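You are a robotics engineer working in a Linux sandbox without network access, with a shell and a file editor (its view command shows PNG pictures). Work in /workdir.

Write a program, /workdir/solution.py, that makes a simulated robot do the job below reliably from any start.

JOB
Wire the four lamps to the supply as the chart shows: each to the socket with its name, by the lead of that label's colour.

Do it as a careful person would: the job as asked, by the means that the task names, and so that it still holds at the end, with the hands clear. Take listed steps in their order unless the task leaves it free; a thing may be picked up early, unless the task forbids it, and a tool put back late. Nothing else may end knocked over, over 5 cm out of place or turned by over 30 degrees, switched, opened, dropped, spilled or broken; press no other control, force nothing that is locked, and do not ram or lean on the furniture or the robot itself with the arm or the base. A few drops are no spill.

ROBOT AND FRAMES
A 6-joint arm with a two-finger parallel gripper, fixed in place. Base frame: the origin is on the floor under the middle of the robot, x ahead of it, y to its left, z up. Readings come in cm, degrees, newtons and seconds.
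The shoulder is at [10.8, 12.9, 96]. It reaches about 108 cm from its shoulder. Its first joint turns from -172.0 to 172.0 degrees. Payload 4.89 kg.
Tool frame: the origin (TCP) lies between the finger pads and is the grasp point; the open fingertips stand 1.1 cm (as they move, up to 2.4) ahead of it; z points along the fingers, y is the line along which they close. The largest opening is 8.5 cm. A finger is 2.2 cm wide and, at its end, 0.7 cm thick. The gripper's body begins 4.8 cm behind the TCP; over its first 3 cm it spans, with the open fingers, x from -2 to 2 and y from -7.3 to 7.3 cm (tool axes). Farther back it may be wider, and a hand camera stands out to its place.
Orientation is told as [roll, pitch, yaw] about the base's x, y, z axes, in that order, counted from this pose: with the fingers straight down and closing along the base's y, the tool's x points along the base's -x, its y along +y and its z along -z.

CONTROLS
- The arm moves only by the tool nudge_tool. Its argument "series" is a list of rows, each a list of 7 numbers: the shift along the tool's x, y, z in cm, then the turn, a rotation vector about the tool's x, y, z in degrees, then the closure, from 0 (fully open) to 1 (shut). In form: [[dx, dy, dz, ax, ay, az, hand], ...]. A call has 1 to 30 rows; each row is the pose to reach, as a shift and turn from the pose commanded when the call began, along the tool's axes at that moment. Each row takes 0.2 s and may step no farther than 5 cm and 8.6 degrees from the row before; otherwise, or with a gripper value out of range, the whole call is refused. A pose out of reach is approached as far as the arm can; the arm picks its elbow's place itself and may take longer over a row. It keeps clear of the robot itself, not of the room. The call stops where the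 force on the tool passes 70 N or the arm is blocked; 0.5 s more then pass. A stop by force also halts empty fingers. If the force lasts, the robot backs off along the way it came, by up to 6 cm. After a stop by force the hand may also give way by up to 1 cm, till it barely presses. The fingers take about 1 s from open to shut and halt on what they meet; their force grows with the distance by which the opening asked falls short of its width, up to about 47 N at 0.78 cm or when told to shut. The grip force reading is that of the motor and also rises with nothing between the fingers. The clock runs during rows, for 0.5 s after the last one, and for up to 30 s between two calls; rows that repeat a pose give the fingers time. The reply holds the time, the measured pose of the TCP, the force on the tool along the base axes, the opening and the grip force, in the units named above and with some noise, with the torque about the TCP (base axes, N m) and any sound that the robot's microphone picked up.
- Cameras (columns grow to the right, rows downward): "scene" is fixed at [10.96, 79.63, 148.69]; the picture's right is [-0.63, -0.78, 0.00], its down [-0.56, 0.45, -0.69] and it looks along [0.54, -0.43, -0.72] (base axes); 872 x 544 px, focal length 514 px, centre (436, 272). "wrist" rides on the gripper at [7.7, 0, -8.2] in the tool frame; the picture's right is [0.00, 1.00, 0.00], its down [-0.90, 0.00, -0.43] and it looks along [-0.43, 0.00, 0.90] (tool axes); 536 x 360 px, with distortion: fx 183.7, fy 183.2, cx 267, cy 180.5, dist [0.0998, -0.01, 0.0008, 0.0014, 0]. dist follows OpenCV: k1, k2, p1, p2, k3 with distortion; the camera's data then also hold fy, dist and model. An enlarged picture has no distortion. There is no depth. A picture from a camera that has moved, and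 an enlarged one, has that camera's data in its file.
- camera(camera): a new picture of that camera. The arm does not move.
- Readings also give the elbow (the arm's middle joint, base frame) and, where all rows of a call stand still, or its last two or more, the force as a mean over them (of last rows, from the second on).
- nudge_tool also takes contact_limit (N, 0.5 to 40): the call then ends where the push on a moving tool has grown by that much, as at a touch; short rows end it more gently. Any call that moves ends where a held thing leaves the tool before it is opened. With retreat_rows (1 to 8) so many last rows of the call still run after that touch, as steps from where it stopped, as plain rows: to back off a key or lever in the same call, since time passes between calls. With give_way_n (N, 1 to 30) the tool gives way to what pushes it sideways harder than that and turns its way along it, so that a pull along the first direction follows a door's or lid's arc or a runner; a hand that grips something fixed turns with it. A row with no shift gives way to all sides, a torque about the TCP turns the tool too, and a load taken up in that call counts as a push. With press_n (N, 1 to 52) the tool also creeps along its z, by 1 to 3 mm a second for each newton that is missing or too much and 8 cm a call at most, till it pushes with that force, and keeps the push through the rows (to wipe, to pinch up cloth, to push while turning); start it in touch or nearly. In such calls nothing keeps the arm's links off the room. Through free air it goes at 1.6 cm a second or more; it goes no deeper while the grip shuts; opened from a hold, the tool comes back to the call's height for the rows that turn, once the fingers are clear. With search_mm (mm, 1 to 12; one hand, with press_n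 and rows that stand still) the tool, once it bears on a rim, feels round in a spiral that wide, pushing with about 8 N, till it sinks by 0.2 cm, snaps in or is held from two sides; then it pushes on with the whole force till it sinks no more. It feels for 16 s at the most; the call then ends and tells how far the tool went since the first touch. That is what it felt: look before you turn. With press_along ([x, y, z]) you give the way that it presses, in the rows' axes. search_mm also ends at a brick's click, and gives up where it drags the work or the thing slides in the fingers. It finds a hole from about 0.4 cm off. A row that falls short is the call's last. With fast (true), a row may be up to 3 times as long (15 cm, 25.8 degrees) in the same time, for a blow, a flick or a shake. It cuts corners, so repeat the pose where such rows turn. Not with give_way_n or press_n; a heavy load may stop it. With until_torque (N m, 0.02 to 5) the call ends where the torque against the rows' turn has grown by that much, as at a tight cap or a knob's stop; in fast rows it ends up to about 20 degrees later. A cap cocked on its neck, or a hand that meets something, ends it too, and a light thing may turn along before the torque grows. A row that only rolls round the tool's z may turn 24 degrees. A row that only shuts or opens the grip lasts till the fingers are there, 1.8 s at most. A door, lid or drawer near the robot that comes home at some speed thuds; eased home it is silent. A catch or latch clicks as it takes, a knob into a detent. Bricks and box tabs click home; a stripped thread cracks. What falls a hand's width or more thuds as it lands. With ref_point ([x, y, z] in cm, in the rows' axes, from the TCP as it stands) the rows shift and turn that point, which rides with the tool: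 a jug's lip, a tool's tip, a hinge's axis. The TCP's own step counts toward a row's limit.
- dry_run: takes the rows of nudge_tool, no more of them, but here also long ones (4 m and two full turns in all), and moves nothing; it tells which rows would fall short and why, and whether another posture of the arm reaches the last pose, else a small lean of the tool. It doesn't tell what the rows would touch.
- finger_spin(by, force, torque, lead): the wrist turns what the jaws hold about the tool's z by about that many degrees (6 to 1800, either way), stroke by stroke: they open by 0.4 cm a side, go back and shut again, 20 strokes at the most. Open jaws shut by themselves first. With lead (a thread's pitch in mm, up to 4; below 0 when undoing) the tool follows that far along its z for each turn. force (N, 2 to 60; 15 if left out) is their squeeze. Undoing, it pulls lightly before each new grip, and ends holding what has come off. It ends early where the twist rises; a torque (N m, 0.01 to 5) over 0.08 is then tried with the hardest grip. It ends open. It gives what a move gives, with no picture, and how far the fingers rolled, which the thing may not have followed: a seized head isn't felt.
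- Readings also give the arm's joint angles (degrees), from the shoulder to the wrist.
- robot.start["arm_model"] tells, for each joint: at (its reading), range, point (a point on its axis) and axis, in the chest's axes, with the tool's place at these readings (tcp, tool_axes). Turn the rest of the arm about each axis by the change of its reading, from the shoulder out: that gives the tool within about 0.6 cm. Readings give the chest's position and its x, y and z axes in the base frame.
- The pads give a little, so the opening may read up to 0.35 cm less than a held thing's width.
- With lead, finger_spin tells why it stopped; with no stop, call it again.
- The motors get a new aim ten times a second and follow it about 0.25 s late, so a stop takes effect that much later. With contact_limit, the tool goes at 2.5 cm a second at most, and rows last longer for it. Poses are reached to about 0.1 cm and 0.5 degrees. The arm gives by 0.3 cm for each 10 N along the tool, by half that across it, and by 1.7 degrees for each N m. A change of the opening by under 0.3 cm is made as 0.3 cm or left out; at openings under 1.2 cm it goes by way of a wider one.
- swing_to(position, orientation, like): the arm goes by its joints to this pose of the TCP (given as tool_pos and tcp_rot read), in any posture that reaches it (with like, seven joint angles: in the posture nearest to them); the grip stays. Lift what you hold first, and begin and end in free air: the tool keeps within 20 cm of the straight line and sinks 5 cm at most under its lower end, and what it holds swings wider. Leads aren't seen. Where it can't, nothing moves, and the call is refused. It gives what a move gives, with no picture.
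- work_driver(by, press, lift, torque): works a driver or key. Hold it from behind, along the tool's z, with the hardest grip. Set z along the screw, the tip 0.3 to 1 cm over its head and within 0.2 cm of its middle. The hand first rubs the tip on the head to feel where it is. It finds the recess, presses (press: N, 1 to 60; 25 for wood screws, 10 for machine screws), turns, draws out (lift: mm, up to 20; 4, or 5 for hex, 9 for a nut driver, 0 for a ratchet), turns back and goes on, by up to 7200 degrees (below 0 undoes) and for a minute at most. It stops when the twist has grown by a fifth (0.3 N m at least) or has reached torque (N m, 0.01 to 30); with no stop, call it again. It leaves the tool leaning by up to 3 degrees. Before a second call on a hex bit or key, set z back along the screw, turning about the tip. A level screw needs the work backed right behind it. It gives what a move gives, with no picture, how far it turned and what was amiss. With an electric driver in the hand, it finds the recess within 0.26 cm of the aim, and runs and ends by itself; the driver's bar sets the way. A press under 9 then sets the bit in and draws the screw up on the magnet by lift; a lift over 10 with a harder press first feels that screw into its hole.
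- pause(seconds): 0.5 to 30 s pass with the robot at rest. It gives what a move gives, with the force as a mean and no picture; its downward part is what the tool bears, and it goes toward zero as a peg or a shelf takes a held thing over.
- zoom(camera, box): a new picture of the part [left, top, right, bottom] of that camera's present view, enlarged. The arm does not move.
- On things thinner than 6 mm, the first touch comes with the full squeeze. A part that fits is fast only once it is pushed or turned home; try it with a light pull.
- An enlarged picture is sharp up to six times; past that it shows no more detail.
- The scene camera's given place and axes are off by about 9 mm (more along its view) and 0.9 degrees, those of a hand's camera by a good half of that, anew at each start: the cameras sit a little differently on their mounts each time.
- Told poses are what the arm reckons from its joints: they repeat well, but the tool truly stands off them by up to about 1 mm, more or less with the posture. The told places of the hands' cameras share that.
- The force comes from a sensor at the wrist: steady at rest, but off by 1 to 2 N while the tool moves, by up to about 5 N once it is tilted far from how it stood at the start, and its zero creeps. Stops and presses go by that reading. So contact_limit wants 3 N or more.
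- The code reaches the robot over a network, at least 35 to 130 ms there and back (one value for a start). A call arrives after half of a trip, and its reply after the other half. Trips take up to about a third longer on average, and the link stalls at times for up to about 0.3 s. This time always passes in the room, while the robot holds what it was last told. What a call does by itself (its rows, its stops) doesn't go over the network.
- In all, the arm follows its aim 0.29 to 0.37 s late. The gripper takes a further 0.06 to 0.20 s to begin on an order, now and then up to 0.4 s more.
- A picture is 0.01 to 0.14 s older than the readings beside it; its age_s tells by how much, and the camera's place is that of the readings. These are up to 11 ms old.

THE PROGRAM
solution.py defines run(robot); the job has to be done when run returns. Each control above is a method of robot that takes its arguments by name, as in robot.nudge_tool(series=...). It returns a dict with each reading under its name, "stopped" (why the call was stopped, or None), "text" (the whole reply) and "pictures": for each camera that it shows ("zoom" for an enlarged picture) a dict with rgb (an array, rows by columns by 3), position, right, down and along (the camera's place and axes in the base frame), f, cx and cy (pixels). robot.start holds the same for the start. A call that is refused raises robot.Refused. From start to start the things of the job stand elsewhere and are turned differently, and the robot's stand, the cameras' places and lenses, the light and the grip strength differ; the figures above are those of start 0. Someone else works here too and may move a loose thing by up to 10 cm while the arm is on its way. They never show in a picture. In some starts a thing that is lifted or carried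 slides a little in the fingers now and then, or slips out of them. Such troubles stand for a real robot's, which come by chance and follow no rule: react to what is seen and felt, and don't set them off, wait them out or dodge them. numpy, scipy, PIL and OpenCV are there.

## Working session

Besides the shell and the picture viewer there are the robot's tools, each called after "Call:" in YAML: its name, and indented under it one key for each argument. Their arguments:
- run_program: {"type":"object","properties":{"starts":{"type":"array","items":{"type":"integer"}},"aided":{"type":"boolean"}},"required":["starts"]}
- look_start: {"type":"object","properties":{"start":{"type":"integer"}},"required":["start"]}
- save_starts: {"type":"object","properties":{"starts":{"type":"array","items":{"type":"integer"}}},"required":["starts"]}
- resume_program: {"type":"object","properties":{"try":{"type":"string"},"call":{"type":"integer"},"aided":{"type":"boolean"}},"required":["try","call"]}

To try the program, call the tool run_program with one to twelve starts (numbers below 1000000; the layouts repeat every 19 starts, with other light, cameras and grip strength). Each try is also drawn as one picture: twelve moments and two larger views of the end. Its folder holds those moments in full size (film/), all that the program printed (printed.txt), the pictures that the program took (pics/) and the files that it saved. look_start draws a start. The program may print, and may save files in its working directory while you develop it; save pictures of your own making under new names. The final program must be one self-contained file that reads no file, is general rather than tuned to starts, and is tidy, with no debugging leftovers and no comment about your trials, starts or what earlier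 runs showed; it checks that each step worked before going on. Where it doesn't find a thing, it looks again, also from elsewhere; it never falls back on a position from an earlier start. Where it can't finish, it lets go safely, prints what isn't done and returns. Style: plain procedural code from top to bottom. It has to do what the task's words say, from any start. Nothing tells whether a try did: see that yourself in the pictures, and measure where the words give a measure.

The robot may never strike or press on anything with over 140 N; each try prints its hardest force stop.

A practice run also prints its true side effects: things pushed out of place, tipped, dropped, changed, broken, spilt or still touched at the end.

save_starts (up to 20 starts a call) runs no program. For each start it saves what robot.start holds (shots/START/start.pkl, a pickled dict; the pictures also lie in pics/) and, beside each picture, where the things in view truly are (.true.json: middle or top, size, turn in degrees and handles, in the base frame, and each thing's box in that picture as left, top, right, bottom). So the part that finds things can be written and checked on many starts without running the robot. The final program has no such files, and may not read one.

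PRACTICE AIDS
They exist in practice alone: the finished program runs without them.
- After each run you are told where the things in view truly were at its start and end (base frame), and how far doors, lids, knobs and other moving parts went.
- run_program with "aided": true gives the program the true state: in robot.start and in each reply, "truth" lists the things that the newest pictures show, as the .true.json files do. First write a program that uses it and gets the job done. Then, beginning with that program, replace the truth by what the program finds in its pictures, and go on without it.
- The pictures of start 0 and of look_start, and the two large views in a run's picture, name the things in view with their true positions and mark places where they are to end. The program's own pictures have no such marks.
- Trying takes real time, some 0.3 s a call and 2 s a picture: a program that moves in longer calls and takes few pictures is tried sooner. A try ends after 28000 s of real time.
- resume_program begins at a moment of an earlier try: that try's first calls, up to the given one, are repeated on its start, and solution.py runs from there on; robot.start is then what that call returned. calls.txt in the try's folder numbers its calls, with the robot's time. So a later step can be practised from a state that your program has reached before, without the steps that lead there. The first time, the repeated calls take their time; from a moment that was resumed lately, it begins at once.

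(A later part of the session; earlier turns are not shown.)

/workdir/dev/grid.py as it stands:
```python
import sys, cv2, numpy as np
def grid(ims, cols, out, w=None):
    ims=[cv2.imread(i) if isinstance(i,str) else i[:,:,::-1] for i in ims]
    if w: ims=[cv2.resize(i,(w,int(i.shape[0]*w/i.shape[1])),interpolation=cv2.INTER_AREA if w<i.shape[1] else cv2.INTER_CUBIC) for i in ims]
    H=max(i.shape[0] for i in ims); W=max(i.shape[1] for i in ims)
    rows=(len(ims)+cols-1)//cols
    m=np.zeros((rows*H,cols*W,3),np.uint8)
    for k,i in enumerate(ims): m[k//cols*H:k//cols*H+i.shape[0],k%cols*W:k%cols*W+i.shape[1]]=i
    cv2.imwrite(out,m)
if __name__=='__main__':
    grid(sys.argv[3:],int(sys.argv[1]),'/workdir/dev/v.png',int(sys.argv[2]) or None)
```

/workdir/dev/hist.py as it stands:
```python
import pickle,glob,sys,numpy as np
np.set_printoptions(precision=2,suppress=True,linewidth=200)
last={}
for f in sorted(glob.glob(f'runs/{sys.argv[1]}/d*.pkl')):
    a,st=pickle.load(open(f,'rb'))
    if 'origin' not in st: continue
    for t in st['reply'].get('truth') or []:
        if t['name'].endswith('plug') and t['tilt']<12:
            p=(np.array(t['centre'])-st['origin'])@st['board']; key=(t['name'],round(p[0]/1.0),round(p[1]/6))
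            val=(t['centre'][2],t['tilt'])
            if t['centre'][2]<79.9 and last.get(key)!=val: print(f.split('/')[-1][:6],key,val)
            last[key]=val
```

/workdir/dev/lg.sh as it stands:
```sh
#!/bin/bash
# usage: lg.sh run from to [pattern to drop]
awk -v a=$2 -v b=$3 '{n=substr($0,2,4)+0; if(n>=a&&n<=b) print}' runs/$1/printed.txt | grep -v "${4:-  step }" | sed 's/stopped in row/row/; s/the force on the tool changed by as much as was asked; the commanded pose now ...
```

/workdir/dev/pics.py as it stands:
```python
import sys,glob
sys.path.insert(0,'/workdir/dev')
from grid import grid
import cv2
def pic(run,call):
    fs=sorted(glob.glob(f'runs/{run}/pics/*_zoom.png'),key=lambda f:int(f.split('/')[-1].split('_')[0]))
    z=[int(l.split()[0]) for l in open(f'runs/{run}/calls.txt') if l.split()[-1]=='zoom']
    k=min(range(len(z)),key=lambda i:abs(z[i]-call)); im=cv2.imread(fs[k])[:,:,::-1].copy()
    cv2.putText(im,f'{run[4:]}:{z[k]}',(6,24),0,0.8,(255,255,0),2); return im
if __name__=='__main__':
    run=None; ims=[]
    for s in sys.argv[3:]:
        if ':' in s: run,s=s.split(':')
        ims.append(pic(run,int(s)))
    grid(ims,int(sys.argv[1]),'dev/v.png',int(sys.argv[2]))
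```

```bash
cd /workdir && python3 dev/hist.py 027_start17 | tail -8; dev/lg.sh 027_start17 386 413 xxx | cut -c1-150; python3 dev/pics.py 3 640 027_start17:394 409 420 027_start15:408 425 436
```

```text
d0292_ ('yellow plug', -14, 2) (79.7, 0)
d0321_ ('red plug', -9, 0) (79.5, 2)
d0321_ ('yellow plug', -12, 2) (78.7, 0)
d0378_ ('blue plug', 3, 0) (79.5, 0)
d0378_ ('yellow plug', -3, 0) (79.5, 1)
d0394_ ('blue plug', 14, 2) (79.7, 0)
d0414_ ('blue plug', 12, 2) (78.9, 4)
d0414_ ('green plug', 9, 0) (79.5, 1)
[ 387  789.9] bring_over -> True at [12.1  10.81  9.78] 
[ 389  791.6] pose_in_hand -> [-0.57  0.04  2.22] a 59.6 yaw -0.1 gap 0.27 borne 4.9 est tilt 0.8 | err [ 0.   -0.03  0.03] tilt 1 
[ 391  794.2]       step [0. 0. 0.] at [13.62 10.9   7.61] F [-1.04 -1.3   0.51] 1.8
[ 392  795.5]       step [ 0.   0.  -0.4] at [13.6  10.87  7.26] F [-1.21 -1.37  1.57] 1.8
[ 393  796.9]       step [ 0.    0.   -0.13] at [13.6  10.85  7.26] F [-1.55 -1.62  4.79] 1.8
[ 394  796.9] pose_in_hand -> [-0.6   0.03  2.25] a 60.0 yaw 0.1 gap 0.29 borne 4.9 est tilt 0.7 | err [-0.   -0.07  0.04] tilt 0 
[ 394  796.9] socket_seen -> None 
[ 395  798.1]       step [0.   0.   0.71] at [13.6  10.83  7.78] F [-1.28 -0.99 -0.1 ] 1.8
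[ 395  798.1] take_aim -> [-0.6   0.03  2.25] a 60.0 yaw 0.1 gap 0.29 tip [0.55 0.04 4.24] 
[ 396  799.7] line_up -> err [0.02 0.01 0.07] 0.2 
[ 397  800.8]       step [0. 0. 0.] at [12.04 10.85  7.77] F [-0.42 -1.08 -0.07] 1.8
[ 398  802.1]       step [ 0.    0.   -0.67] at [12.05 10.87  7.23] F [-0.91 -1.53  2.46] 1.8
[ 399  803.4]       step [-0.01 -0.01 -0.3 ] at [12.03 10.85  7.08] F [-1.14 -2.3   6.43] 1.8
[ 400  804.7]       step [-0.01 -0.01 -0.3 ] at [12.02 10.84  6.89] F [-1.17 -2.52  9.23] 1.8
[ 401  806.1]       step [-0.01 -0.02 -0.3 ] at [11.99 10.84  6.83] F [-0.08 -3.2  13.5 ] 1.8
[ 402  807.4]       step [ 0.   -0.03 -0.3 ] at [12.01 10.83  6.73] F [-0.91 -4.08 17.71] 1.8
[ 403  807.4]   ! nudge_tool None snap F [-2.6, -3.0, 18.5] w 1.8 at [11.99 10.84  6.31]
[ 403  808.7]       step [-0.01 -0.04 -0.45] at [12.03 10.82  6.32] F [ 0.24 -3.93 18.96] 1.8
[ 404  810.0]       step [ 0.   0.  -0.3] at [12.04 10.8   6.31] F [ 0.07 -4.98 25.06] 1.8
[ 405  811.3]       step [ 0.   0.  -0.3] at [12.05 10.8   6.31] F [-0.43 -5.9  31.4 ] 1.8
[ 406  812.5]       step [0.01 0.01 1.43] at [12.04 10.85  6.33] F [ 1.34 -0.36  2.3 ] 1.8
[ 406  812.5] press -> True -0.00 
[ 412  835.2] come_clear -> at [ 15.96 -10.14  30.06] 
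[ 412  835.2] connect -> ======= lamp blue True (5.0s)
```

View /workdir/dev/v.png

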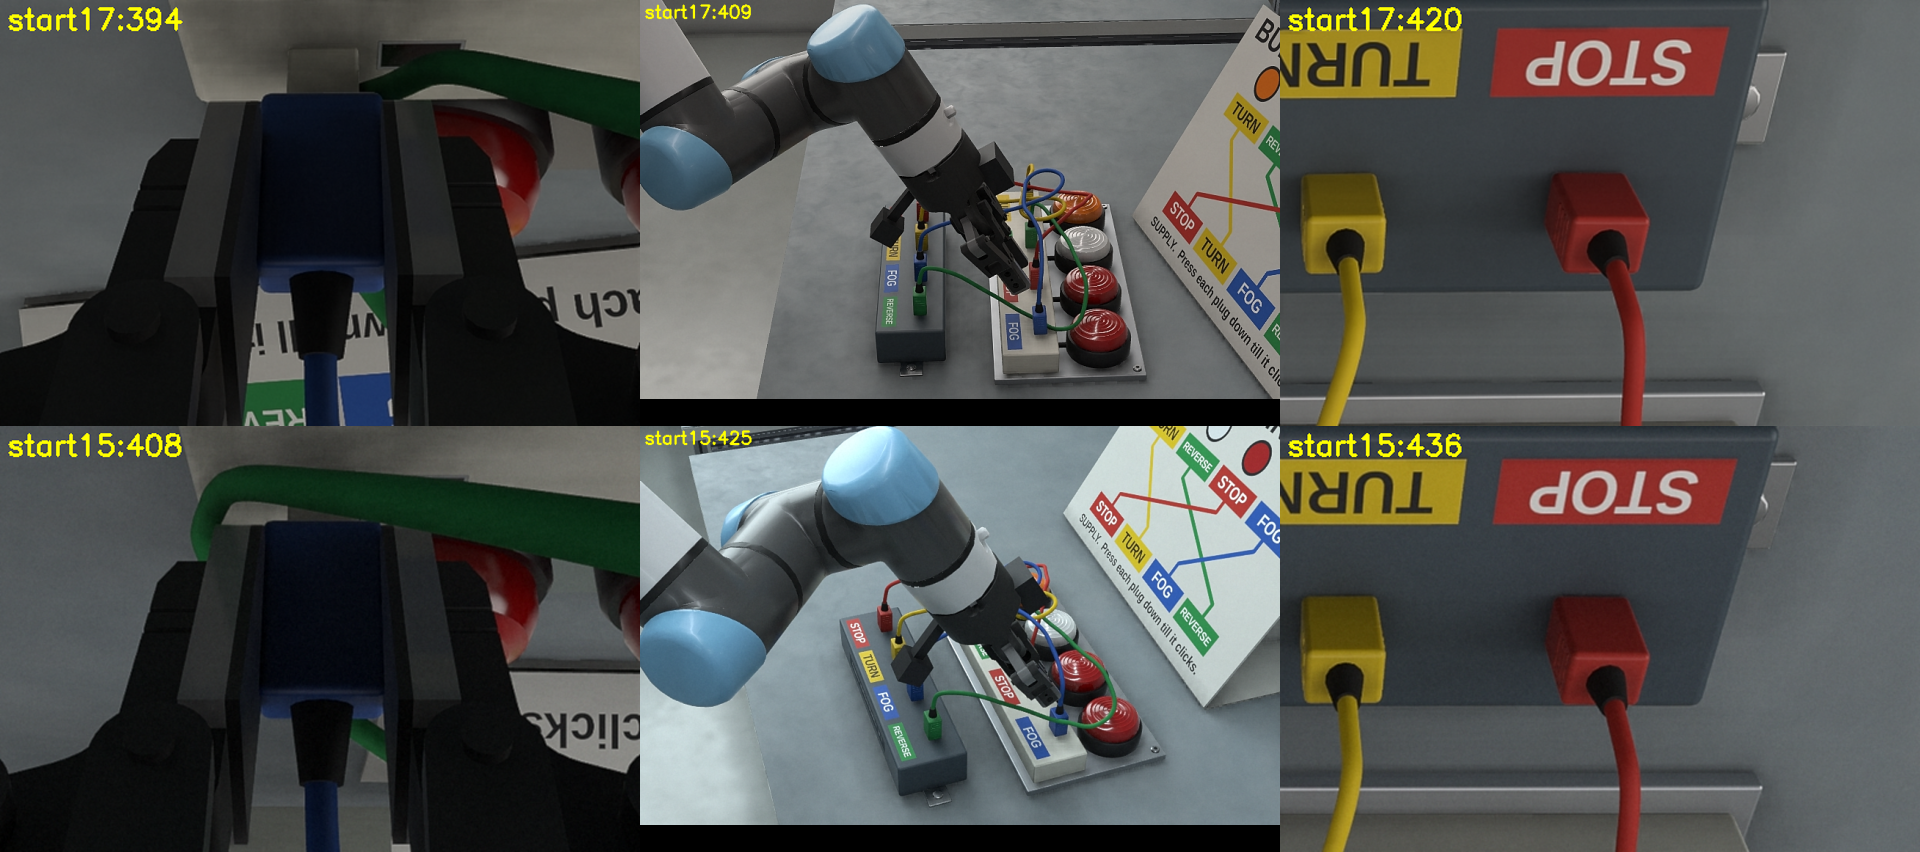

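```bash
cd /workdir && ls && wc -l src/*.py && ls runs | tail -30
```

```text
dev
pics
runs
shots
solution.py
src
start0
  217 src/a_base.py
  162 src/b_strips.py
  313 src/c_plugs.py
  239 src/d_arm.py
   99 src/e_find.py
  126 src/f_plan.py
  372 src/g_work.py
 1528 total
018_start8
019_start2
020_start0
020_start2
020_start8
020_start9
021_start9
022_start9
023_start1
023_start10
023_start11
023_start12
023_start3
023_start5
024_start5
025_start10
026_start10
027_start13
027_start14
027_start15
027_start16
027_start17
027_start18
028_start16
029_start42
029_start43
029_start44
029_start45
029_start48
029_start54
```

```bash
cd /workdir && cat src/a_base.py src/b_strips.py
```

```text
"""Wire four lamps to the supply, each by the lead of its label's colour.

Units are cm, degrees and newtons. A plug's axes are its width, its thickness
and the way its nose points; its place is the middle of its coloured body.
"""
from itertools import combinations, permutations, product

import cv2
import numpy as np
from scipy.ndimage import gaussian_filter1d, map_coordinates
from scipy.optimize import least_squares
from scipy.spatial import cKDTree
from scipy.spatial.transform import Rotation, Slerp

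UP = np.array([0.0, 0.0, 1.0])
HUES = {"red": (2, 13), "yellow": (51, 13), "green": (136, 24), "blue": (-138, 22)}

# The two socket strips: socket pitch, label size, label-to-socket distance, height over the bench,
# and their solid parts, told from the middle of the label row (half length, front, back, height).
STRIPS = {
    "supply": {"pitch": 6.0, "label": (5.2, 1.5), "reach": 3.2, "height": 4.2,
               "parts": [(12.35, -1.25, 5.75, 4.2), (14.5, 1.0, 3.5, 0.5)]},
    "lamp": {"pitch": 8.0, "label": (6.0, 1.5), "reach": 2.8, "height": 3.4,
             "parts": [(15.75, -1.3, 4.45, 3.4), (16.5, -2.25, 14.25, 0.45), (15.3, 5.4, 12.1, 5.3)]},
}
LAMP_BEHIND, HOLE, HOLE_RAISED = 5.95, (1.2, 0.7), 0.04

# The plug: half sizes of body and nose, the sleeve's length and two radii, and the cord's length.
BODY = np.array([0.9, 0.7, 1.3])
NOSE = np.array([0.55, 0.3, 0.5])
SLEEVE = np.array([1.0, 0.45, 0.3])
ROUND = np.array([0.16, 0.06])
PLUG_TIP = UP * (BODY[2] + 2 * NOSE[2])
CORD, CORD_RADIUS = 42.0, 0.2
CORNERS = np.array(list(product((-1, 1), repeat=3)), float)

# The hand: jaw stroke, fingertip ahead of the TCP, half a finger's width, camera place and axes.
STROKE, TIP, PAD = 8.5, 2.43, 1.1
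EYE = np.array([7.7, 0.0, -8.2])
EYE_AXES = np.array([[0.0, -0.9022, -0.4313], [1.0, 0.0, 0.0], [0.0, -0.4313, 0.9022]])

# The arm: its two long links, TCP to wrist, the wrist's two offsets, and the usable span of the two links.
UPPER_ARM, FOREARM, HAND_LENGTH, WRIST_DROP, WRIST_SIDE, SPAN = 41.9, 39.2, 24.2, 10.0, 13.4, 80.3

# How far the fingers slant from square to the plug toward its nose when it is taken to be plugged in, best first.
SLANTS = (60, 65, 54, 48, 42)

# Offsets along and across the camera's view at which the plug is offered to its socket, one after the other.
SEARCH = [(0, 0), (0, 0), (0.08, 0), (-0.08, 0), (0, 0.06), (0, -0.06), (0.16, 0), (-0.16, 0)]

# What is known about this start; filled in as the robot looks and moves.
world = {}


# ---------------------------------------------------------------- geometry

def unit(v):
    v = np.asarray(v, float)
    return v / (np.linalg.norm(v, axis=-1, keepdims=True) + 1e-12)


def heading(degrees):
    a = np.radians(degrees)
    return np.stack([np.cos(a), np.sin(a), 0 * a], -1)


def azimuth(v):
    return np.degrees(np.arctan2(v[..., 1], v[..., 0]))


def turned(vector):
    return Rotation.from_rotvec(vector, degrees=True).as_matrix()


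def angle_between(a, b):
    return np.degrees(np.arccos(np.clip(np.sum(unit(a) * unit(b), -1), -1, 1)))


def compose(outer, inner):
    return outer[0] + outer[1] @ inner[0], outer[1] @ inner[1]


def inverse(pose):
    return -pose[1].T @ pose[0], pose[1].T


def shifted(pose, shift):
    return pose[0] + shift, pose[1]


def placed(pose, local):
    return pose[0] + local @ pose[1].T


def turn_between(a, b):
    return np.degrees(np.arccos(np.clip((np.sum(a * b, (-2, -1)) - 1) / 2, -1, 1)))


def tool_axes(head, slant):
    """Camera toward the azimuth head; the fingers swing that way from straight down by slant."""
    h, a = heading(head), np.radians(slant)
    z = h * np.sin(a) - UP * np.cos(a)
    x = h * np.cos(a) + UP * np.sin(a)
    return np.column_stack([x, np.cross(z, x), z])


# ---------------------------------------------------------------- pictures

def view_of(picture):
    """A picture with its camera as told: place, axes as columns, lens."""
    axes = np.column_stack([picture["right"], picture["down"], picture["along"]])
    left, _, right = np.linalg.svd(axes)
    dist = picture.get("dist")
    return {"rgb": np.ascontiguousarray(picture["rgb"]), "at": np.array(picture["position"], float),
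            "axes": left @ right, "f": np.array([picture["f"], picture.get("fy", picture["f"])]),
            "c": np.array([picture["cx"], picture["cy"]]),
            "dist": None if dist is None else np.array(dist, float), "maps": {}}


def remounted(view, mount):
    """The view with its camera shifted and turned on its mount."""
    return {**view, "at": view["at"] + view["axes"] @ mount[:3], "axes": view["axes"] @ turned(mount[3:])}


def project(view, points):
    q = (np.asarray(points, float) - view["at"]) @ view["axes"]
    depth = np.maximum(q[..., 2], 1e-3)
    x, y = q[..., 0] / depth, q[..., 1] / depth
    if view["dist"] is not None:
        k1, k2, p1, p2, k3 = view["dist"]
        r2 = np.minimum(x * x + y * y, 4.0)
        g = 1 + r2 * (k1 + r2 * (k2 + r2 * k3))
        x, y = (x * g + 2 * p1 * x * y + p2 * (r2 + 2 * x * x),
                y * g + p1 * (r2 + 2 * y * y) + 2 * p2 * x * y)
    return np.stack([x, y], -1) * view["f"] + view["c"]


def scale_at(view, point):
    """Pixels to the centimetre."""
    return view["f"][0] / ((point - view["at"]) @ view["axes"][:, 2])


def rays(view, pixels):
    q = (np.asarray(pixels, float).reshape(-1, 2) - view["c"]) / view["f"]
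    if view["dist"] is not None:
        q = cv2.undistortPointsIter(q[:, None], np.eye(3), view["dist"], None, None, (3, 30, 1e-6))[:, 0]
    return unit(np.column_stack([q, np.ones(len(q))]) @ view["axes"].T)


def on_level(view, pixels, z):
    d = rays(view, pixels)
    return view["at"] + d * ((z - view["at"][2]) / np.minimum(d[:, 2], -1e-3))[:, None]


def in_picture(view, pixels, margin=0):
    size = np.array(view["rgb"].shape[1::-1])
    return np.all((pixels >= margin) & (pixels <= size - 1 - margin), -1)


def sample(image, pixels):
    return map_coordinates(image, [pixels[..., 1], pixels[..., 0]], order=1, mode="nearest")


def layer(view, name):
    """A map made from the picture: "light", "white", saturation ("any" or a colour's), or ("chroma", colour)."""
    maps = view["maps"]
    if not maps:
        f = cv2.GaussianBlur(view["rgb"].astype(np.float32), (0, 0), 0.7)
        few = f[::4, ::4].reshape(-1, 3)
        grey = few[(np.ptp(few, axis=1) < 0.2 * few.max(1)) & (few.max(1) > 60)]
        if len(grey) > 200:
            cast = grey.mean(0)
            f = f * (cast.mean() / cast)
        a, b = f[..., 0] - (f[..., 1] + f[..., 2]) / 2, (f[..., 1] - f[..., 2]) * 0.866
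        hue, maps["light"], maps["white"] = np.degrees(np.arctan2(b, a)), f.max(-1), f.min(-1)
        maps["any"] = np.hypot(a, b) / (maps["light"] + 15)
        for colour, (middle, spread) in HUES.items():
            off = np.abs((hue - middle + 180) % 360 - 180)
            maps[colour] = maps["any"] * np.clip((spread - off) / 4 + 0.5, 0, 1)
            maps["chroma", colour] = np.hypot(a, b) * np.clip((2 * spread + 10 - off) / (spread + 10), 0, 1)
    return maps[name]


def find_edges(view, name, pixels, normals, reach, sign, breadth):
    """How far along its normal from each pixel the map steps up (sign 1), down (-1) or either way (0),
    and how steeply."""
    across = np.arange(-reach - 2, reach + 2.01, 0.5)
    sideways = normals[:, None, None, ::-1] * [-1, 1] * np.linspace(-breadth, breadth, 7)[:, None, None]
    grid = pixels[:, None, None] + sideways + normals[:, None, None] * across[:, None]
    slope = 2 * gaussian_filter1d(sample(layer(view, name), grid).mean(1), 1.6, axis=1, order=1, mode="nearest")
    slope = slope * sign if sign else np.abs(slope)
    peak = np.zeros(slope.shape, bool)
    peak[:, 3:-3] = (slope[:, 3:-3] >= slope[:, 2:-4]) & (slope[:, 3:-3] >= slope[:, 4:-2])
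    k = np.clip(np.argmax(slope * peak * np.exp(-0.7 * (across / reach) ** 2), 1), 1, len(across) - 2)
    each = np.arange(len(pixels))
    before, at, after = slope[each, k - 1], slope[each, k], slope[each, k + 1]
    offset = across[k] + np.clip(0.25 * (before - after) / np.minimum(before - 2 * at + after, -1e-9), -0.5, 0.5)
    return offset, np.where(peak[each, k] & in_picture(view, pixels, 3), np.maximum(at, 0), 0)


def outward(view, points, tangents, middle):
    """The pixels of points on an outline, and the outline's normals there, away from the middle."""
    pixels = project(view, points)
    normals = unit(project(view, points + 0.01 * tangents) - pixels)[:, ::-1] * [-1, 1]
    return pixels, normals * np.sign(np.sum(normals * (pixels - project(view, middle)), -1))[:, None]


def patches(mask, least):
    """Convex outlines of a mask's patches, with their middles."""
    found = []
    for contour in cv2.findContours(mask.astype(np.uint8), cv2.RETR_EXTERNAL, cv2.CHAIN_APPROX_NONE)[0]:
        hull = cv2.convexHull(contour)
        m = cv2.moments(hull)
        if m["m00"] >= least:
            found.append((np.array([m["m10"], m["m01"]]) / m["m00"], hull[:, 0].astype(float)))
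    return found


# ---------------------------------------------------------------- the socket strips

def label_rows(view):
    """Evenly spaced rows of the four label colours, laid on a level 100 cm under the camera."""
    spots = {}
    for colour in HUES:
        strength = layer(view, colour)
        middles = []
        for threshold in (0.12, 0.2, 0.32):
            mask = cv2.morphologyEx((strength > threshold).astype(np.uint8), cv2.MORPH_CLOSE, np.ones((3, 3)))
            middles += [middle for middle, _ in patches(mask, 12)]
        if not middles:
            return []
        spots[colour] = on_level(view, np.array(middles), view["at"][2] - 100)[:, :2]
    rows = []
    for order in permutations(HUES):
        first, last = spots[order[0]][:, None], spots[order[3]][None]
        pitch = np.linalg.norm(last - first, axis=-1) / 3
        miss = sum(np.linalg.norm((first + (last - first) * k / 3)[:, :, None] - spots[order[k]], axis=-1).min(-1)
                   for k in (1, 2)) / (pitch + 1e-6)
        for i, j in np.argwhere((miss < 0.22) & (pitch > 3) & (pitch < 40)):
            rows.append({"order": order, "middle": (first[i, 0] + last[0, j]) / 2, "pitch": pitch[i, j],
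                         "along": unit(last[0, j] - first[i, 0]), "miss": miss[i, j]})
    return rows


def find_strips(view):
    """Rough places of the supply and the lamp strip from one picture, or None."""
    best, least = None, 0.6
    wide, narrow = STRIPS["lamp"]["pitch"], STRIPS["supply"]["pitch"]
    for lamp, supply in permutations(label_rows(view), 2):
        along = lamp["along"]
        gap = (lamp["middle"] - supply["middle"]) * wide / lamp["pitch"]
        ratio = supply["pitch"] / lamp["pitch"] * wide / narrow
        skew = np.linalg.norm(supply["along"] - along)
        if abs(ratio - 1.02) > 0.09 or skew > 0.15 or abs(gap @ along) > 8:
            continue
        cost = lamp["miss"] + supply["miss"] + 3 * abs(ratio - 1.02) + skew
        if 8 < gap @ [-along[1], along[0]] < 22 and cost < least:
            best, least = {"lamp": lamp, "supply": supply}, cost
    if best is None:
        return None
    drop = 100 * wide / best["lamp"]["pitch"] + STRIPS["lamp"]["height"]
    strips = {}
    for name, row in best.items():
        down = drop - STRIPS[name]["height"]
        middle = view["at"][:2] + (row["middle"] - view["at"][:2]) * down / 100
        strips[name] = {"order": row["order"], "middle": np.r_[middle, view["at"][2] - down],
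                        "yaw": float(azimuth(row["along"]))}
    return strips


def strip_point(strip, along, across, up=0.0):
    """A point told from the middle of a strip's label row."""
    return (strip["middle"] + np.multiply.outer(along, heading(strip["yaw"]))
            + np.multiply.outer(across, heading(strip["yaw"] + 90)) + np.multiply.outer(up, UP))


def place_in_row(name, strip, colour):
    return (strip["order"].index(colour) - 1.5) * STRIPS[name]["pitch"]


def label_corners(name, strip, colour):
    length, width = STRIPS[name]["label"]
    return strip_point(strip, place_in_row(name, strip, colour) + np.array([-1, 1, 1, -1]) * length / 2,
                       np.array([-1, -1, 1, 1]) * width / 2)


def socket_of(name, colour):
    strip = world["strips"][name]
    return strip_point(strip, place_in_row(name, strip, colour), STRIPS[name]["reach"])


def rectangle(length, width):
    """Points round a level rectangle, told from its middle, and the outline's direction at each."""
    points, tangents = [], []
    for side in (-1, 1):
        points += [[k * length, side * width / 2, 0] for k in np.linspace(-0.42, 0.42, 8)]
        points += [[side * length / 2, k * width, 0] for k in np.linspace(-0.25, 0.25, 4)]
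        tangents += [[1, 0, 0]] * 8 + [[0, 1, 0]] * 4
    return np.array(points), np.array(tangents, float)


def socket_seen(view, name, colour):
    """Where on the strip's top the picture shows that socket's hole, which is darker than its rim, or None."""
    local, tangents = (part @ turned(UP * world["strips"][name]["yaw"]).T for part in rectangle(*HOLE))
    local, reckoned = local + HOLE_RAISED * UP, socket_of(name, colour)
    places = product(np.arange(-0.25, 0.26, 0.025), np.arange(-0.45, 0.46, 0.025), [0])
    places = reckoned + np.array(list(places)) @ world["board"].T
    normals, pixels = outward(view, reckoned + local, tangents, reckoned)[1], project(view, places[:, None] + local)
    inner, outer = (sample(layer(view, "light"), pixels + side * normals) for side in (-1.5, 1.5))
    middle = places[np.argmax(np.mean(np.tanh(8 * (outer - inner) / (outer + inner + 10)), 1))]
    for _ in range(2):
        pixels = project(view, middle + local)
        offset, steep = find_edges(view, "light", pixels, normals, 2.5, 1, 2.0)
        seen, pixels = steep > 1.5, pixels + normals * offset[:, None]
        if seen.mean() < 0.7:
            return None
        middle = np.r_[least_squares(
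            lambda x: np.sum((project(view, np.r_[x, reckoned[2]] + local) - pixels) * normals, -1)[seen],
            middle[:2], loss="soft_l1").x, reckoned[2]]
    return middle if abs((middle - reckoned) @ world["board"][:, 0]) < 0.2 else None


def label_marks(view, name, colour, reach):
    """Where the picture shows that label's edges, within reach (cm) of where they are expected."""
    strip = world["strips"][name]
    local, tangents = rectangle(*STRIPS[name]["label"])
    local[:, 0] += place_in_row(name, strip, colour)
    points = strip_point(strip, *local.T)
    pixels, normals = outward(view, points, tangents @ turned(UP * strip["yaw"]).T, points.mean(0))
    scale = view["f"][0] / np.linalg.norm(points.mean(0) - view["at"])
    offset, steep = find_edges(view, ("chroma", colour), pixels, normals, max(reach * scale, 1.5), -1, 0.2 * scale)
    seen = (steep > 3) & (steep > 0.5 * np.percentile(steep, 80))
    return local[seen], normals[seen], (pixels + normals * offset[:, None])[seen]


def label_middle(view, name, colour):
    """The pixel at the middle of that label, if the picture shows it whole near where it is expected."""
    corners = project(view, label_corners(name, world["strips"][name], colour))
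    if not in_picture(view, corners).all():
        return None
    area, length = cv2.contourArea(corners.astype(np.float32)), np.linalg.norm(corners[0] - corners[2])
    mask = cv2.morphologyEx((layer(view, colour) > 0.2).astype(np.uint8), cv2.MORPH_CLOSE, np.ones((3, 3)))
    near = [middle for middle, hull in patches(mask, 0.75 * area)
            if cv2.contourArea(hull.astype(np.float32)) < 1.4 * area
            and np.linalg.norm(middle - corners.mean(0)) < 0.55 * length]
    return min(near, key=lambda m: np.linalg.norm(m - corners.mean(0))) if near else None


def calibrate(views):
    """Fit the hand camera's mount and both strips to the labels in several pictures; gives the miss in pixels."""
    strips = world["strips"]

    def adopt(x):
        world["mount"] = x[:6]
        for strip, part in zip(strips.values(), x[6:].reshape(-1, 4)):
            strip["middle"], strip["yaw"] = part[:3], part[3]
        return [remounted(view, x[:6]) for view in views]

    def misses(x, marks):
        mounted = adopt(x)
        parts = [np.sum((project(mounted[k], strip_point(strips[name], *local.T)) - pixels) * normals, -1)
                 for k, name, local, normals, pixels in marks]
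        return np.concatenate(parts + [0.3 * x[:6]])

    x = np.concatenate([world["mount"]] + [np.r_[strip["middle"], strip["yaw"]] for strip in strips.values()])
    for reach in (None, None, 0.25, 0.12, 0.1):
        marks = []
        for (k, view), name, colour in product(enumerate(adopt(x)), strips, HUES):
            if reach:
                marks.append((k, name, *label_marks(view, name, colour, reach)))
            elif (middle := label_middle(view, name, colour)) is not None:
                local = [[place_in_row(name, strips[name], colour), 0, 0]] * 2
                marks.append((k, name, np.array(local), np.eye(2), np.array([middle] * 2)))
        if len(marks) < 3 * len(views):
            return np.inf
        fit = least_squares(misses, x, args=(marks,), loss="cauchy", f_scale=0.4 if reach else 2.0, max_nfev=25)
        x = fit.x
    adopt(x)
    return np.median(np.abs(fit.fun)) if len(fit.fun) > 60 * len(views) else np.inf
```

```bash
cd /workdir && cat src/c_plugs.py
```

```text
# ---------------------------------------------------------------- plugs in pictures

def plug_parts():
    """Body, nose and sleeve in the plug's axes: the corners of each, and the radius that rounds it."""
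    ring = heading(np.arange(0, 360, 30))
    return {"body": (CORNERS * (BODY - ROUND[0]), ROUND[0]),
            "nose": (CORNERS * (NOSE + UP * 0.1 - ROUND[1]) + UP * (BODY[2] + NOSE[2] - 0.1), ROUND[1]),
            "sleeve": (np.vstack([ring * SLEEVE[1] - UP * BODY[2],
                                  ring * SLEEVE[2] - UP * (BODY[2] + SLEEVE[0])]), 0.0)}


def depth_inside(hull, pixels):
    return np.array([cv2.pointPolygonTest(hull, (float(x), float(y)), True) for x, y in pixels])


def plug_outline(view, plug):
    """Points on the visible outline of each part, in the plug's axes, with the outline's direction."""
    eye = (view["at"] - plug[0]) @ plug[1]
    scale = view["f"][0] / np.linalg.norm(eye)
    outline, hulls = {}, {}
    for part, (corners, radius) in plug_parts().items():
        ring = corners[cv2.convexHull(project(view, placed(plug, corners)).astype(np.float32),
                                      returnPoints=False)[:, 0]]
        points, tangents, rim = [np.zeros((0, 3))], [np.zeros((0, 3))], []
        for a, b in zip(ring, np.roll(ring, -1, 0)):
            out = unit(np.cross(b - a, a - eye))
            out *= radius * np.sign(out @ (a - corners.mean(0)))
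            count = int(np.linalg.norm(np.cross(b - a, unit(a - eye))) / 0.22)
            points.append(a + out + np.outer((np.arange(count) + 1) / (count + 1), b - a))
            tangents.append(np.tile(unit(b - a), (count, 1)))
            rim += [a + out, b + out]
        points, tangents = np.vstack(points), np.vstack(tangents)
        bare = (points[:, 2] > BODY[2] + 0.1) | (part != "nose")
        outline[part] = points[bare], tangents[bare], corners.mean(0)
        hulls[part] = cv2.convexHull(project(view, placed(plug, np.array(rim))).astype(np.float32))
    nearest = "nose" if eye[2] > BODY[2] else "sleeve" if eye[2] < -BODY[2] else "body"
    for part, (points, tangents, middle) in outline.items():
        cover = nearest if part in ("body", nearest) else "body"
        if cover != part and len(points):
            shown = depth_inside(hulls[cover], project(view, placed(plug, points))) < -0.1 * scale
            outline[part] = points[shown], tangents[shown], middle
    return outline, scale


def plug_marks(view, colour, plug, reach):
    """Per part: the picture's scale, outline points, their normals, the pixels where the picture shows them,
    and which it shows."""
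    outline, scale = plug_outline(view, plug)
    steps = {"body": (("chroma", colour), -1, 1.5), "nose": ("light", 0, 2.0), "sleeve": ("light", 1, 2.0)}
    marks = []
    for part, (local, tangents, middle) in outline.items():
        if len(local):
            name, sign, least = steps[part]
            pixels, normals = outward(view, placed(plug, local), tangents @ plug[1].T, placed(plug, middle))
            span = max(reach * scale, 1.5)
            if part == "body" and reach > 0.1:
                name, least = colour, 0.02
            offset, steep = find_edges(view, name, pixels, normals, span, sign, 0.09 * scale)
            marks.append((part, scale, local, normals, pixels + normals * offset[:, None], steep > least))
    return marks


def fit_plug(views, colour, plug, slack=(2, 2, 2, 40, 40, 40), reaches=(0.3, 0.2, 0.1, 0.06)):
    """Refine a plug's pose on the pictures' edges; slack is how far it may well lie off along and about the base
    axes, and each camera may stand a little off too. Also gives the share of its outline that they bear out."""
    slack = np.r_[slack, [0.06] * 2 * len(views)]

    def moved(x):
        return plug[0] + x[:3], turned(x[3:6]) @ plug[1]

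    def swayed(x):
        shifts = x[6:].reshape(-1, 2)
        return [{**view, "at": view["at"] + view["axes"][:, :2] @ shift} for view, shift in zip(views, shifts)]

    def gaps(x, marks):
        pose, cameras = moved(x), swayed(x)
        return [np.sum((project(cameras[k], placed(pose, local)) - pixels) * normals, -1) / scale
                for k, _, scale, local, normals, pixels, _ in marks]

    def misses(x, marks, blur):
        off = np.concatenate([gap[mark[-1]] for gap, mark in zip(gaps(x, marks), marks)]) / blur
        return np.r_[0.7 * off / (1 + off ** 2) ** 0.35, x / slack]

    def marks_at(x, reach):
        return [(k, *mark) for k, view in enumerate(swayed(x)) for mark in plug_marks(view, colour, moved(x), reach)]

    x = np.zeros(len(slack))
    for reach in reaches:
        x = least_squares(misses, x, args=(marks_at(x, reach), 0.3 * reach), max_nfev=8,
                          x_scale=np.r_[1, 1, 1, 30, 30, 30, np.ones(2 * len(views))]).x
    marks, borne = marks_at(x, 0.08), {part: [] for part in plug_parts()}
    for gap, (_, part, scale, *_, seen) in zip(gaps(x, marks), marks):
        borne[part] += list(seen & (np.abs(gap) < max(0.035, 1 / scale)))
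    return moved(x), {part: np.sum(hits) / max(len(hits), 3) for part, hits in borne.items()}


def disc(diameter):
    size = max(int(diameter / 2 + 0.5), 1) * 2 + 1
    return cv2.getStructuringElement(cv2.MORPH_ELLIPSE, (size, size))


def loose_mask(view, colour):
    """The pixels of that colour, without its labels, the lamps and its seated plugs."""
    mask = (layer(view, colour) > 0.2).astype(np.uint8)
    strips, known = world["strips"], []
    for name, strip in strips.items():
        size = np.r_[np.add(STRIPS[name]["label"], 0.5) / 2, 0.1]
        known.append(strip_point(strip, *(CORNERS * size + [place_in_row(name, strip, colour), 0, 0]).T))
        if (name, colour) in world["seated"]:
            known.append(socket_of(name, colour) + (CORNERS * (BODY + 0.25) + UP * BODY[2]) @ world["board"].T)
    if colour in ("red", "yellow"):
        ring = heading(np.arange(0, 360, 20))
        dome = np.vstack([ring * 3.3 - UP * 1.5, ring * 3.3 + UP * 0.6, ring * 2.4 + UP * 1.9])
        known += [socket_of("lamp", other) + LAMP_BEHIND * world["board"][:, 1] + dome for other in HUES]
    for points in known:
        if ((points - view["at"]) @ view["axes"][:, 2]).min() > 2:
            cv2.fillConvexPoly(mask, cv2.convexHull(project(view, points).round().astype(np.int32)), 0)
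    return mask


def broad_parts(mask, others, scale, breadth):
    """The parts of a mask that are too broad for a cord; other cords may lie across them."""
    mask = mask | (cv2.morphologyEx(mask, cv2.MORPH_CLOSE, disc(0.6 * scale)) & others)
    core = cv2.morphologyEx(mask, cv2.MORPH_OPEN, disc(breadth * scale))
    return cv2.dilate(core, disc(0.4 * scale)) & mask


def body_patches(view, colour, scale):
    """Patches that may be a plug's body, and the halves of those that are large enough for two plugs."""
    mask = broad_parts(loose_mask(view, colour), layer(view, "any") > 0.2, scale, 0.85)
    found, (y, x) = patches(mask, 1.2 * scale ** 2), np.indices(mask.shape)
    for middle, hull in list(found):
        patch = mask & cv2.fillConvexPoly(np.zeros_like(mask), hull.astype(np.int32), 1)
        if patch.sum() > 7 * scale ** 2:
            longest = np.linalg.eigh(np.cov(x[patch > 0], y[patch > 0]))[1][:, 1]
            along = (x - middle[0]) * longest[0] + (y - middle[1]) * longest[1]
            found += patches(patch & (np.abs(along) > 1.5), 2 * scale ** 2)
    return found


def plug_guesses(views, hulls, middle):
    """The likeliest turns of a plug whose body shows those outlines."""
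    k = np.arange(500) + 0.5
    height = 1 - k / 250
    noses = heading(137.508 * k) * np.sqrt(1 - height ** 2)[:, None] + np.outer(height, UP)
    level = unit(np.cross(UP, noses))
    rolls = np.radians(np.arange(0, 180, 15))[:, None, None]
    widths = (level * np.cos(rolls) + np.cross(noses, level) * np.sin(rolls)).reshape(-1, 3)
    noses = np.tile(noses, (len(rolls), 1))
    axes = np.stack([widths, np.cross(noses, widths), noses], -1)
    ways, cost = heading(np.arange(0, 180, 15))[:, :2], np.zeros(len(axes))
    for view, hull in zip(views, hulls):
        lens = ways @ (project(view, middle + 0.1 * np.eye(3)) - project(view, middle)).T / 0.1
        scale = np.linalg.norm(lens, axis=1)
        spans = np.abs(lens @ axes) @ (BODY - ROUND[0]) / scale + ROUND[0]
        cost += np.abs(spans - np.ptp(hull @ ways.T, axis=0) / 2 / scale).mean(1)
        light = layer(view, "light")
        dark = np.clip(2.5 - 4 * light / np.median(light), 0, 1) * (layer(view, "any") < 0.25)
        for end in (1, -1):
            points = middle + np.multiply.outer(end * np.array([1.55, 1.8, 2.05]), noses)
            cost += 0.06 * end * sample(dark, project(view, points)).mean(0)
    guesses = []
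    for i in np.argsort(cost)[:400]:
        if all(axes[i][:, 2] @ other[:, 2] < 0.9 or abs(axes[i][:, 0] @ other[:, 0]) < 0.85 for other in guesses):
            guesses.append(axes[i])
    return guesses[:3]


def likeness(borne):
    return (2 * borne["body"] + borne["nose"] + borne["sleeve"]) / 4


def plug_in(views, colour, near):
    """The pose of the plug that two or more of the pictures show near that place, or None."""
    scales = [scale_at(view, near) for view in views]
    spots, meets = [body_patches(view, colour, scale) for view, scale in zip(views, scales)], []
    for i, j in combinations(range(len(views)), 2):
        for (first, _), (second, _) in product(spots[i], spots[j]):
            ways, eyes = np.vstack([rays(views[i], first), rays(views[j], second)]), [views[i]["at"], views[j]["at"]]
            ends = eyes + ways * np.linalg.lstsq(ways.T * [1, -1], eyes[1] - eyes[0])[0][:, None]
            miss, middle = np.linalg.norm(ends[0] - ends[1]), ends.mean(0)
            seen = [(view, hull) for view, scale, found in zip(views, scales, spots) for pixel, hull in found
                    if np.linalg.norm(pixel - project(view, middle)) < 0.5 * scale]
            if len(seen) > 1 and -0.3 < middle[2] - world["bench"] < 14:
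                meets.append((np.linalg.norm(middle - near) + 4 * miss - 2 * len(seen), middle, seen))
    tested, best, most = [], None, 0.42
    for _, middle, seen in sorted(meets, key=lambda meet: meet[0]):
        if most < 0.65 and len(tested) < 5 and all(np.linalg.norm(middle - other) > 0.3 for other in tested):
            tested.append(middle)
            shown, hulls = zip(*seen)
            for axes in plug_guesses(shown, hulls, middle):
                plug, borne = fit_plug(shown, colour, (middle, axes))
                if likeness(borne) > most:
                    best, most = plug, likeness(borne)
    return best


def level_axes(plug):
    """The level ways along a lying plug and across it, as rows."""
    return heading(azimuth(plug[1][:, 2]) + np.array([0, 90]))


def neighbours(views, plug):
    """The spots beside a plug, told along and across it, at which all the pictures show another plug's body."""
    spots = np.array(list(product(np.arange(-3, 3.1, 0.5), (-2.4, -1.9, -1.4, 1.4, 1.9, 2.4))))
    for view in views:
        loose = np.maximum.reduce([loose_mask(view, colour) for colour in HUES])
        bodies = broad_parts(loose, 0, scale_at(view, plug[0]), 1.15).astype(float)
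        spots = spots[sample(bodies, project(view, plug[0] + spots @ level_axes(plug))) > 0.5]
    return spots


def blocking(spots):
    """Those of the spots beside a plug that lie where the fingers have to go."""
    return spots[(np.abs(spots[:, 1]) > 1.5) & (spots[:, 0] > -2.2) & (spots[:, 0] < 1.2)]


def held_edges(held, colour):
    """The edges of a held plug that the glossy pads leave clear. For each: points in the plug's axes,
    the way out of the plug, the radius that rounds it, and the map and the step in it that show it."""
    eye = (EYE - held[0]) @ held[1]
    k = int(abs(eye[1]) > abs(eye[0]))
    top, side, chroma = np.sign(eye[k]) * np.eye(3)[k], np.eye(3)[1 - k], ("chroma", colour)
    body, nose, behind = BODY - ROUND[0], NOSE - ROUND[1], eye[2] < -BODY[2]
    across = np.outer([-1, -0.33, 0.33, 1], side)
    tip, end = BODY[2] + 2 * NOSE[2], BODY[2] + SLEEVE[0]
    shoulders = np.outer([-1, -0.85, 0.85, 1], side) * (BODY[1 - k] - 0.2) - UP * body[2]
    root = (top * SLEEVE[1] - UP * BODY[2], 0) if behind else (top * body[k] - UP * body[2], ROUND[0])
    edges = {"tip": (0.7 * nose[1 - k] * across + top * nose[k] + UP * (tip - ROUND[1]), UP, ROUND[1], "white", 0),
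             "front": (0.7 * nose[1 - k] * across + top * body[k] + UP * body[2], UP, ROUND[0], "white", 1),
             "rear": (shoulders + top * body[k] * (-1 if behind else 1), -UP, ROUND[0], chroma, -1),
             "root": (0.08 * across + root[0], -UP, root[1], chroma, -1),
             "end": (0.05 * across + top * (CORD_RADIUS if eye[2] < -end else SLEEVE[2]) - UP * end, -UP, 0, chroma, 1)}
    for out in (side, -side):
        ahead, back = np.array([0.55, 0.4, 0.25]), np.array([0.3, 0.5, 0.7])
        edges["nose", out.sum()] = (out * nose[1 - k] + top * nose[k] + np.outer(tip - ahead, UP), out, ROUND[1],
                                    "white", 0)
        edges["sleeve", out.sum()] = (np.outer(SLEEVE[1] + back * (SLEEVE[2] - SLEEVE[1]), out)
                                      - np.outer(BODY[2] + back, UP), out, 0, "light", 1)
    return edges


def held_marks(view, colour, held, names, reach):
    """For those edges: their points, and the lines in the picture on which the points should fall."""
    plug, marks = compose(view["tool"], held), {}
    scale = view["f"][0] / np.linalg.norm(plug[0] - view["at"])
    for name, (local, out, radius, shown_by, sign) in held_edges(held, colour).items():
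        if name in names:
            pixels = project(view, placed(plug, local))
            normals = unit(project(view, placed(plug, local + 0.01 * out)) - pixels)
            offset, steep = find_edges(view, shown_by, pixels + normals * radius * scale, normals, reach * scale, sign,
                                       0.05 * scale)
            seen = steep > max(1.2, 0.4 * steep.max())
            marks[name] = local[seen], normals[seen] / scale, (pixels + normals * offset[:, None])[seen]
    return marks


def slid_poses(view, colour, held):
    """The likeliest poses of a held plug that may have slid far and pitched between the pads."""
    ray = unit((held[0] - EYE) * [1, 0, 1])
    x = np.array(list(product(np.arange(-1.1, 1.11, 0.04), np.arange(-0.9, 0.91, 0.1), np.arange(-32, 33, 2.0))))
    at = held[0] + np.outer(x[:, 0], np.cross([0, 1, 0], ray)) + np.outer(x[:, 1], ray)
    axes = turned(np.outer(x[:, 2], [0, 1, 0])) @ held[1]
    score, edges = -0.3 * np.linalg.norm(x / [1, 1, 30], axis=1), held_edges(held, colour)
    steps = {"front": (colour, 0.3), "root": (colour, 0.3), "rear": (colour, 0.3), "end": (colour, -0.3),
             "tip": ("white", 25)}
    for name, (shown_by, full) in steps.items():
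        local, out, radius = edges[name][:3]
        inner, outer = (sample(layer(view, shown_by), project(view, placed(view["tool"], at[:, None] + (
            local + (radius + side) * out) @ np.swapaxes(axes, 1, 2)))) for side in (-0.08, 0.08))
        fall = (inner - outer) / full
        score += np.clip(np.abs(fall) if name == "tip" else fall, 0, 1).mean(1)
    best = []
    for i in np.argsort(-score)[:500]:
        if all(np.linalg.norm((x[i] - x[j]) / [0.15, 0.5, 8]) > 1 for j in best):
            best.append(i)
    return [(at[i], axes[i]) for i in best[:3]]


def fit_held(view, colour, held):
    """Refine a held plug's pose; also gives how many of its five cross edges bear that out."""
    crossing, every = ("front", "root", "end", "tip", "rear"), list(held_edges(held, colour))
    top = np.cross(held[1][:, 2], [0, 1, 0])

    def moved(x):
        return held[0] + x[:3], turned([0, x[3], 0]) @ turned(top * x[4]) @ held[1]

    def gaps(x, marks):
        plug = compose(view["tool"], moved(x))
        return {name: np.sum((project(view, placed(plug, local)) - pixels) * normals, -1)
                for name, (local, normals, pixels) in marks.items()}

    def misses(x, marks, blur):
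        off = np.concatenate([gap / (blur + 0.04 * (name not in crossing)) for name, gap in gaps(x, marks).items()])
        return np.r_[0.5 * off / (1 + off ** 2) ** 0.35, x / [0.2, 0.1, 0.2, 5, 1.5]]

    x = np.zeros(5)
    for reach in (0.2, 0.12, 0.06):
        marks = held_marks(view, colour, moved(x), every, reach)
        x = least_squares(misses, x, args=(marks, 0.2 * reach), x_scale=[1, 1, 1, 30, 30], max_nfev=12).x
    off = gaps(x, held_marks(view, colour, moved(x), crossing, 0.06))
    return moved(x), sum(np.sum(np.sort(np.exp(-(gap / 0.03) ** 2))[-2:]) / 2 for gap in off.values())


def pose_in_hand(view, colour, held):
    """Where the picture shows the held plug in the tool's frame, and how many of its cross edges bear that out."""
    fits = [fit_held(view, colour, held)]
    if fits[0][1] < 4.6:
        fits += [fit_held(view, colour, guess) for guess in slid_poses(view, colour, held)]
    return max(fits, key=lambda fit: fit[1] - 0.5 * np.hypot(np.linalg.norm(fit[0][0] - held[0]),
                                                             turn_between(fit[0][1], held[1]) / 25))
```

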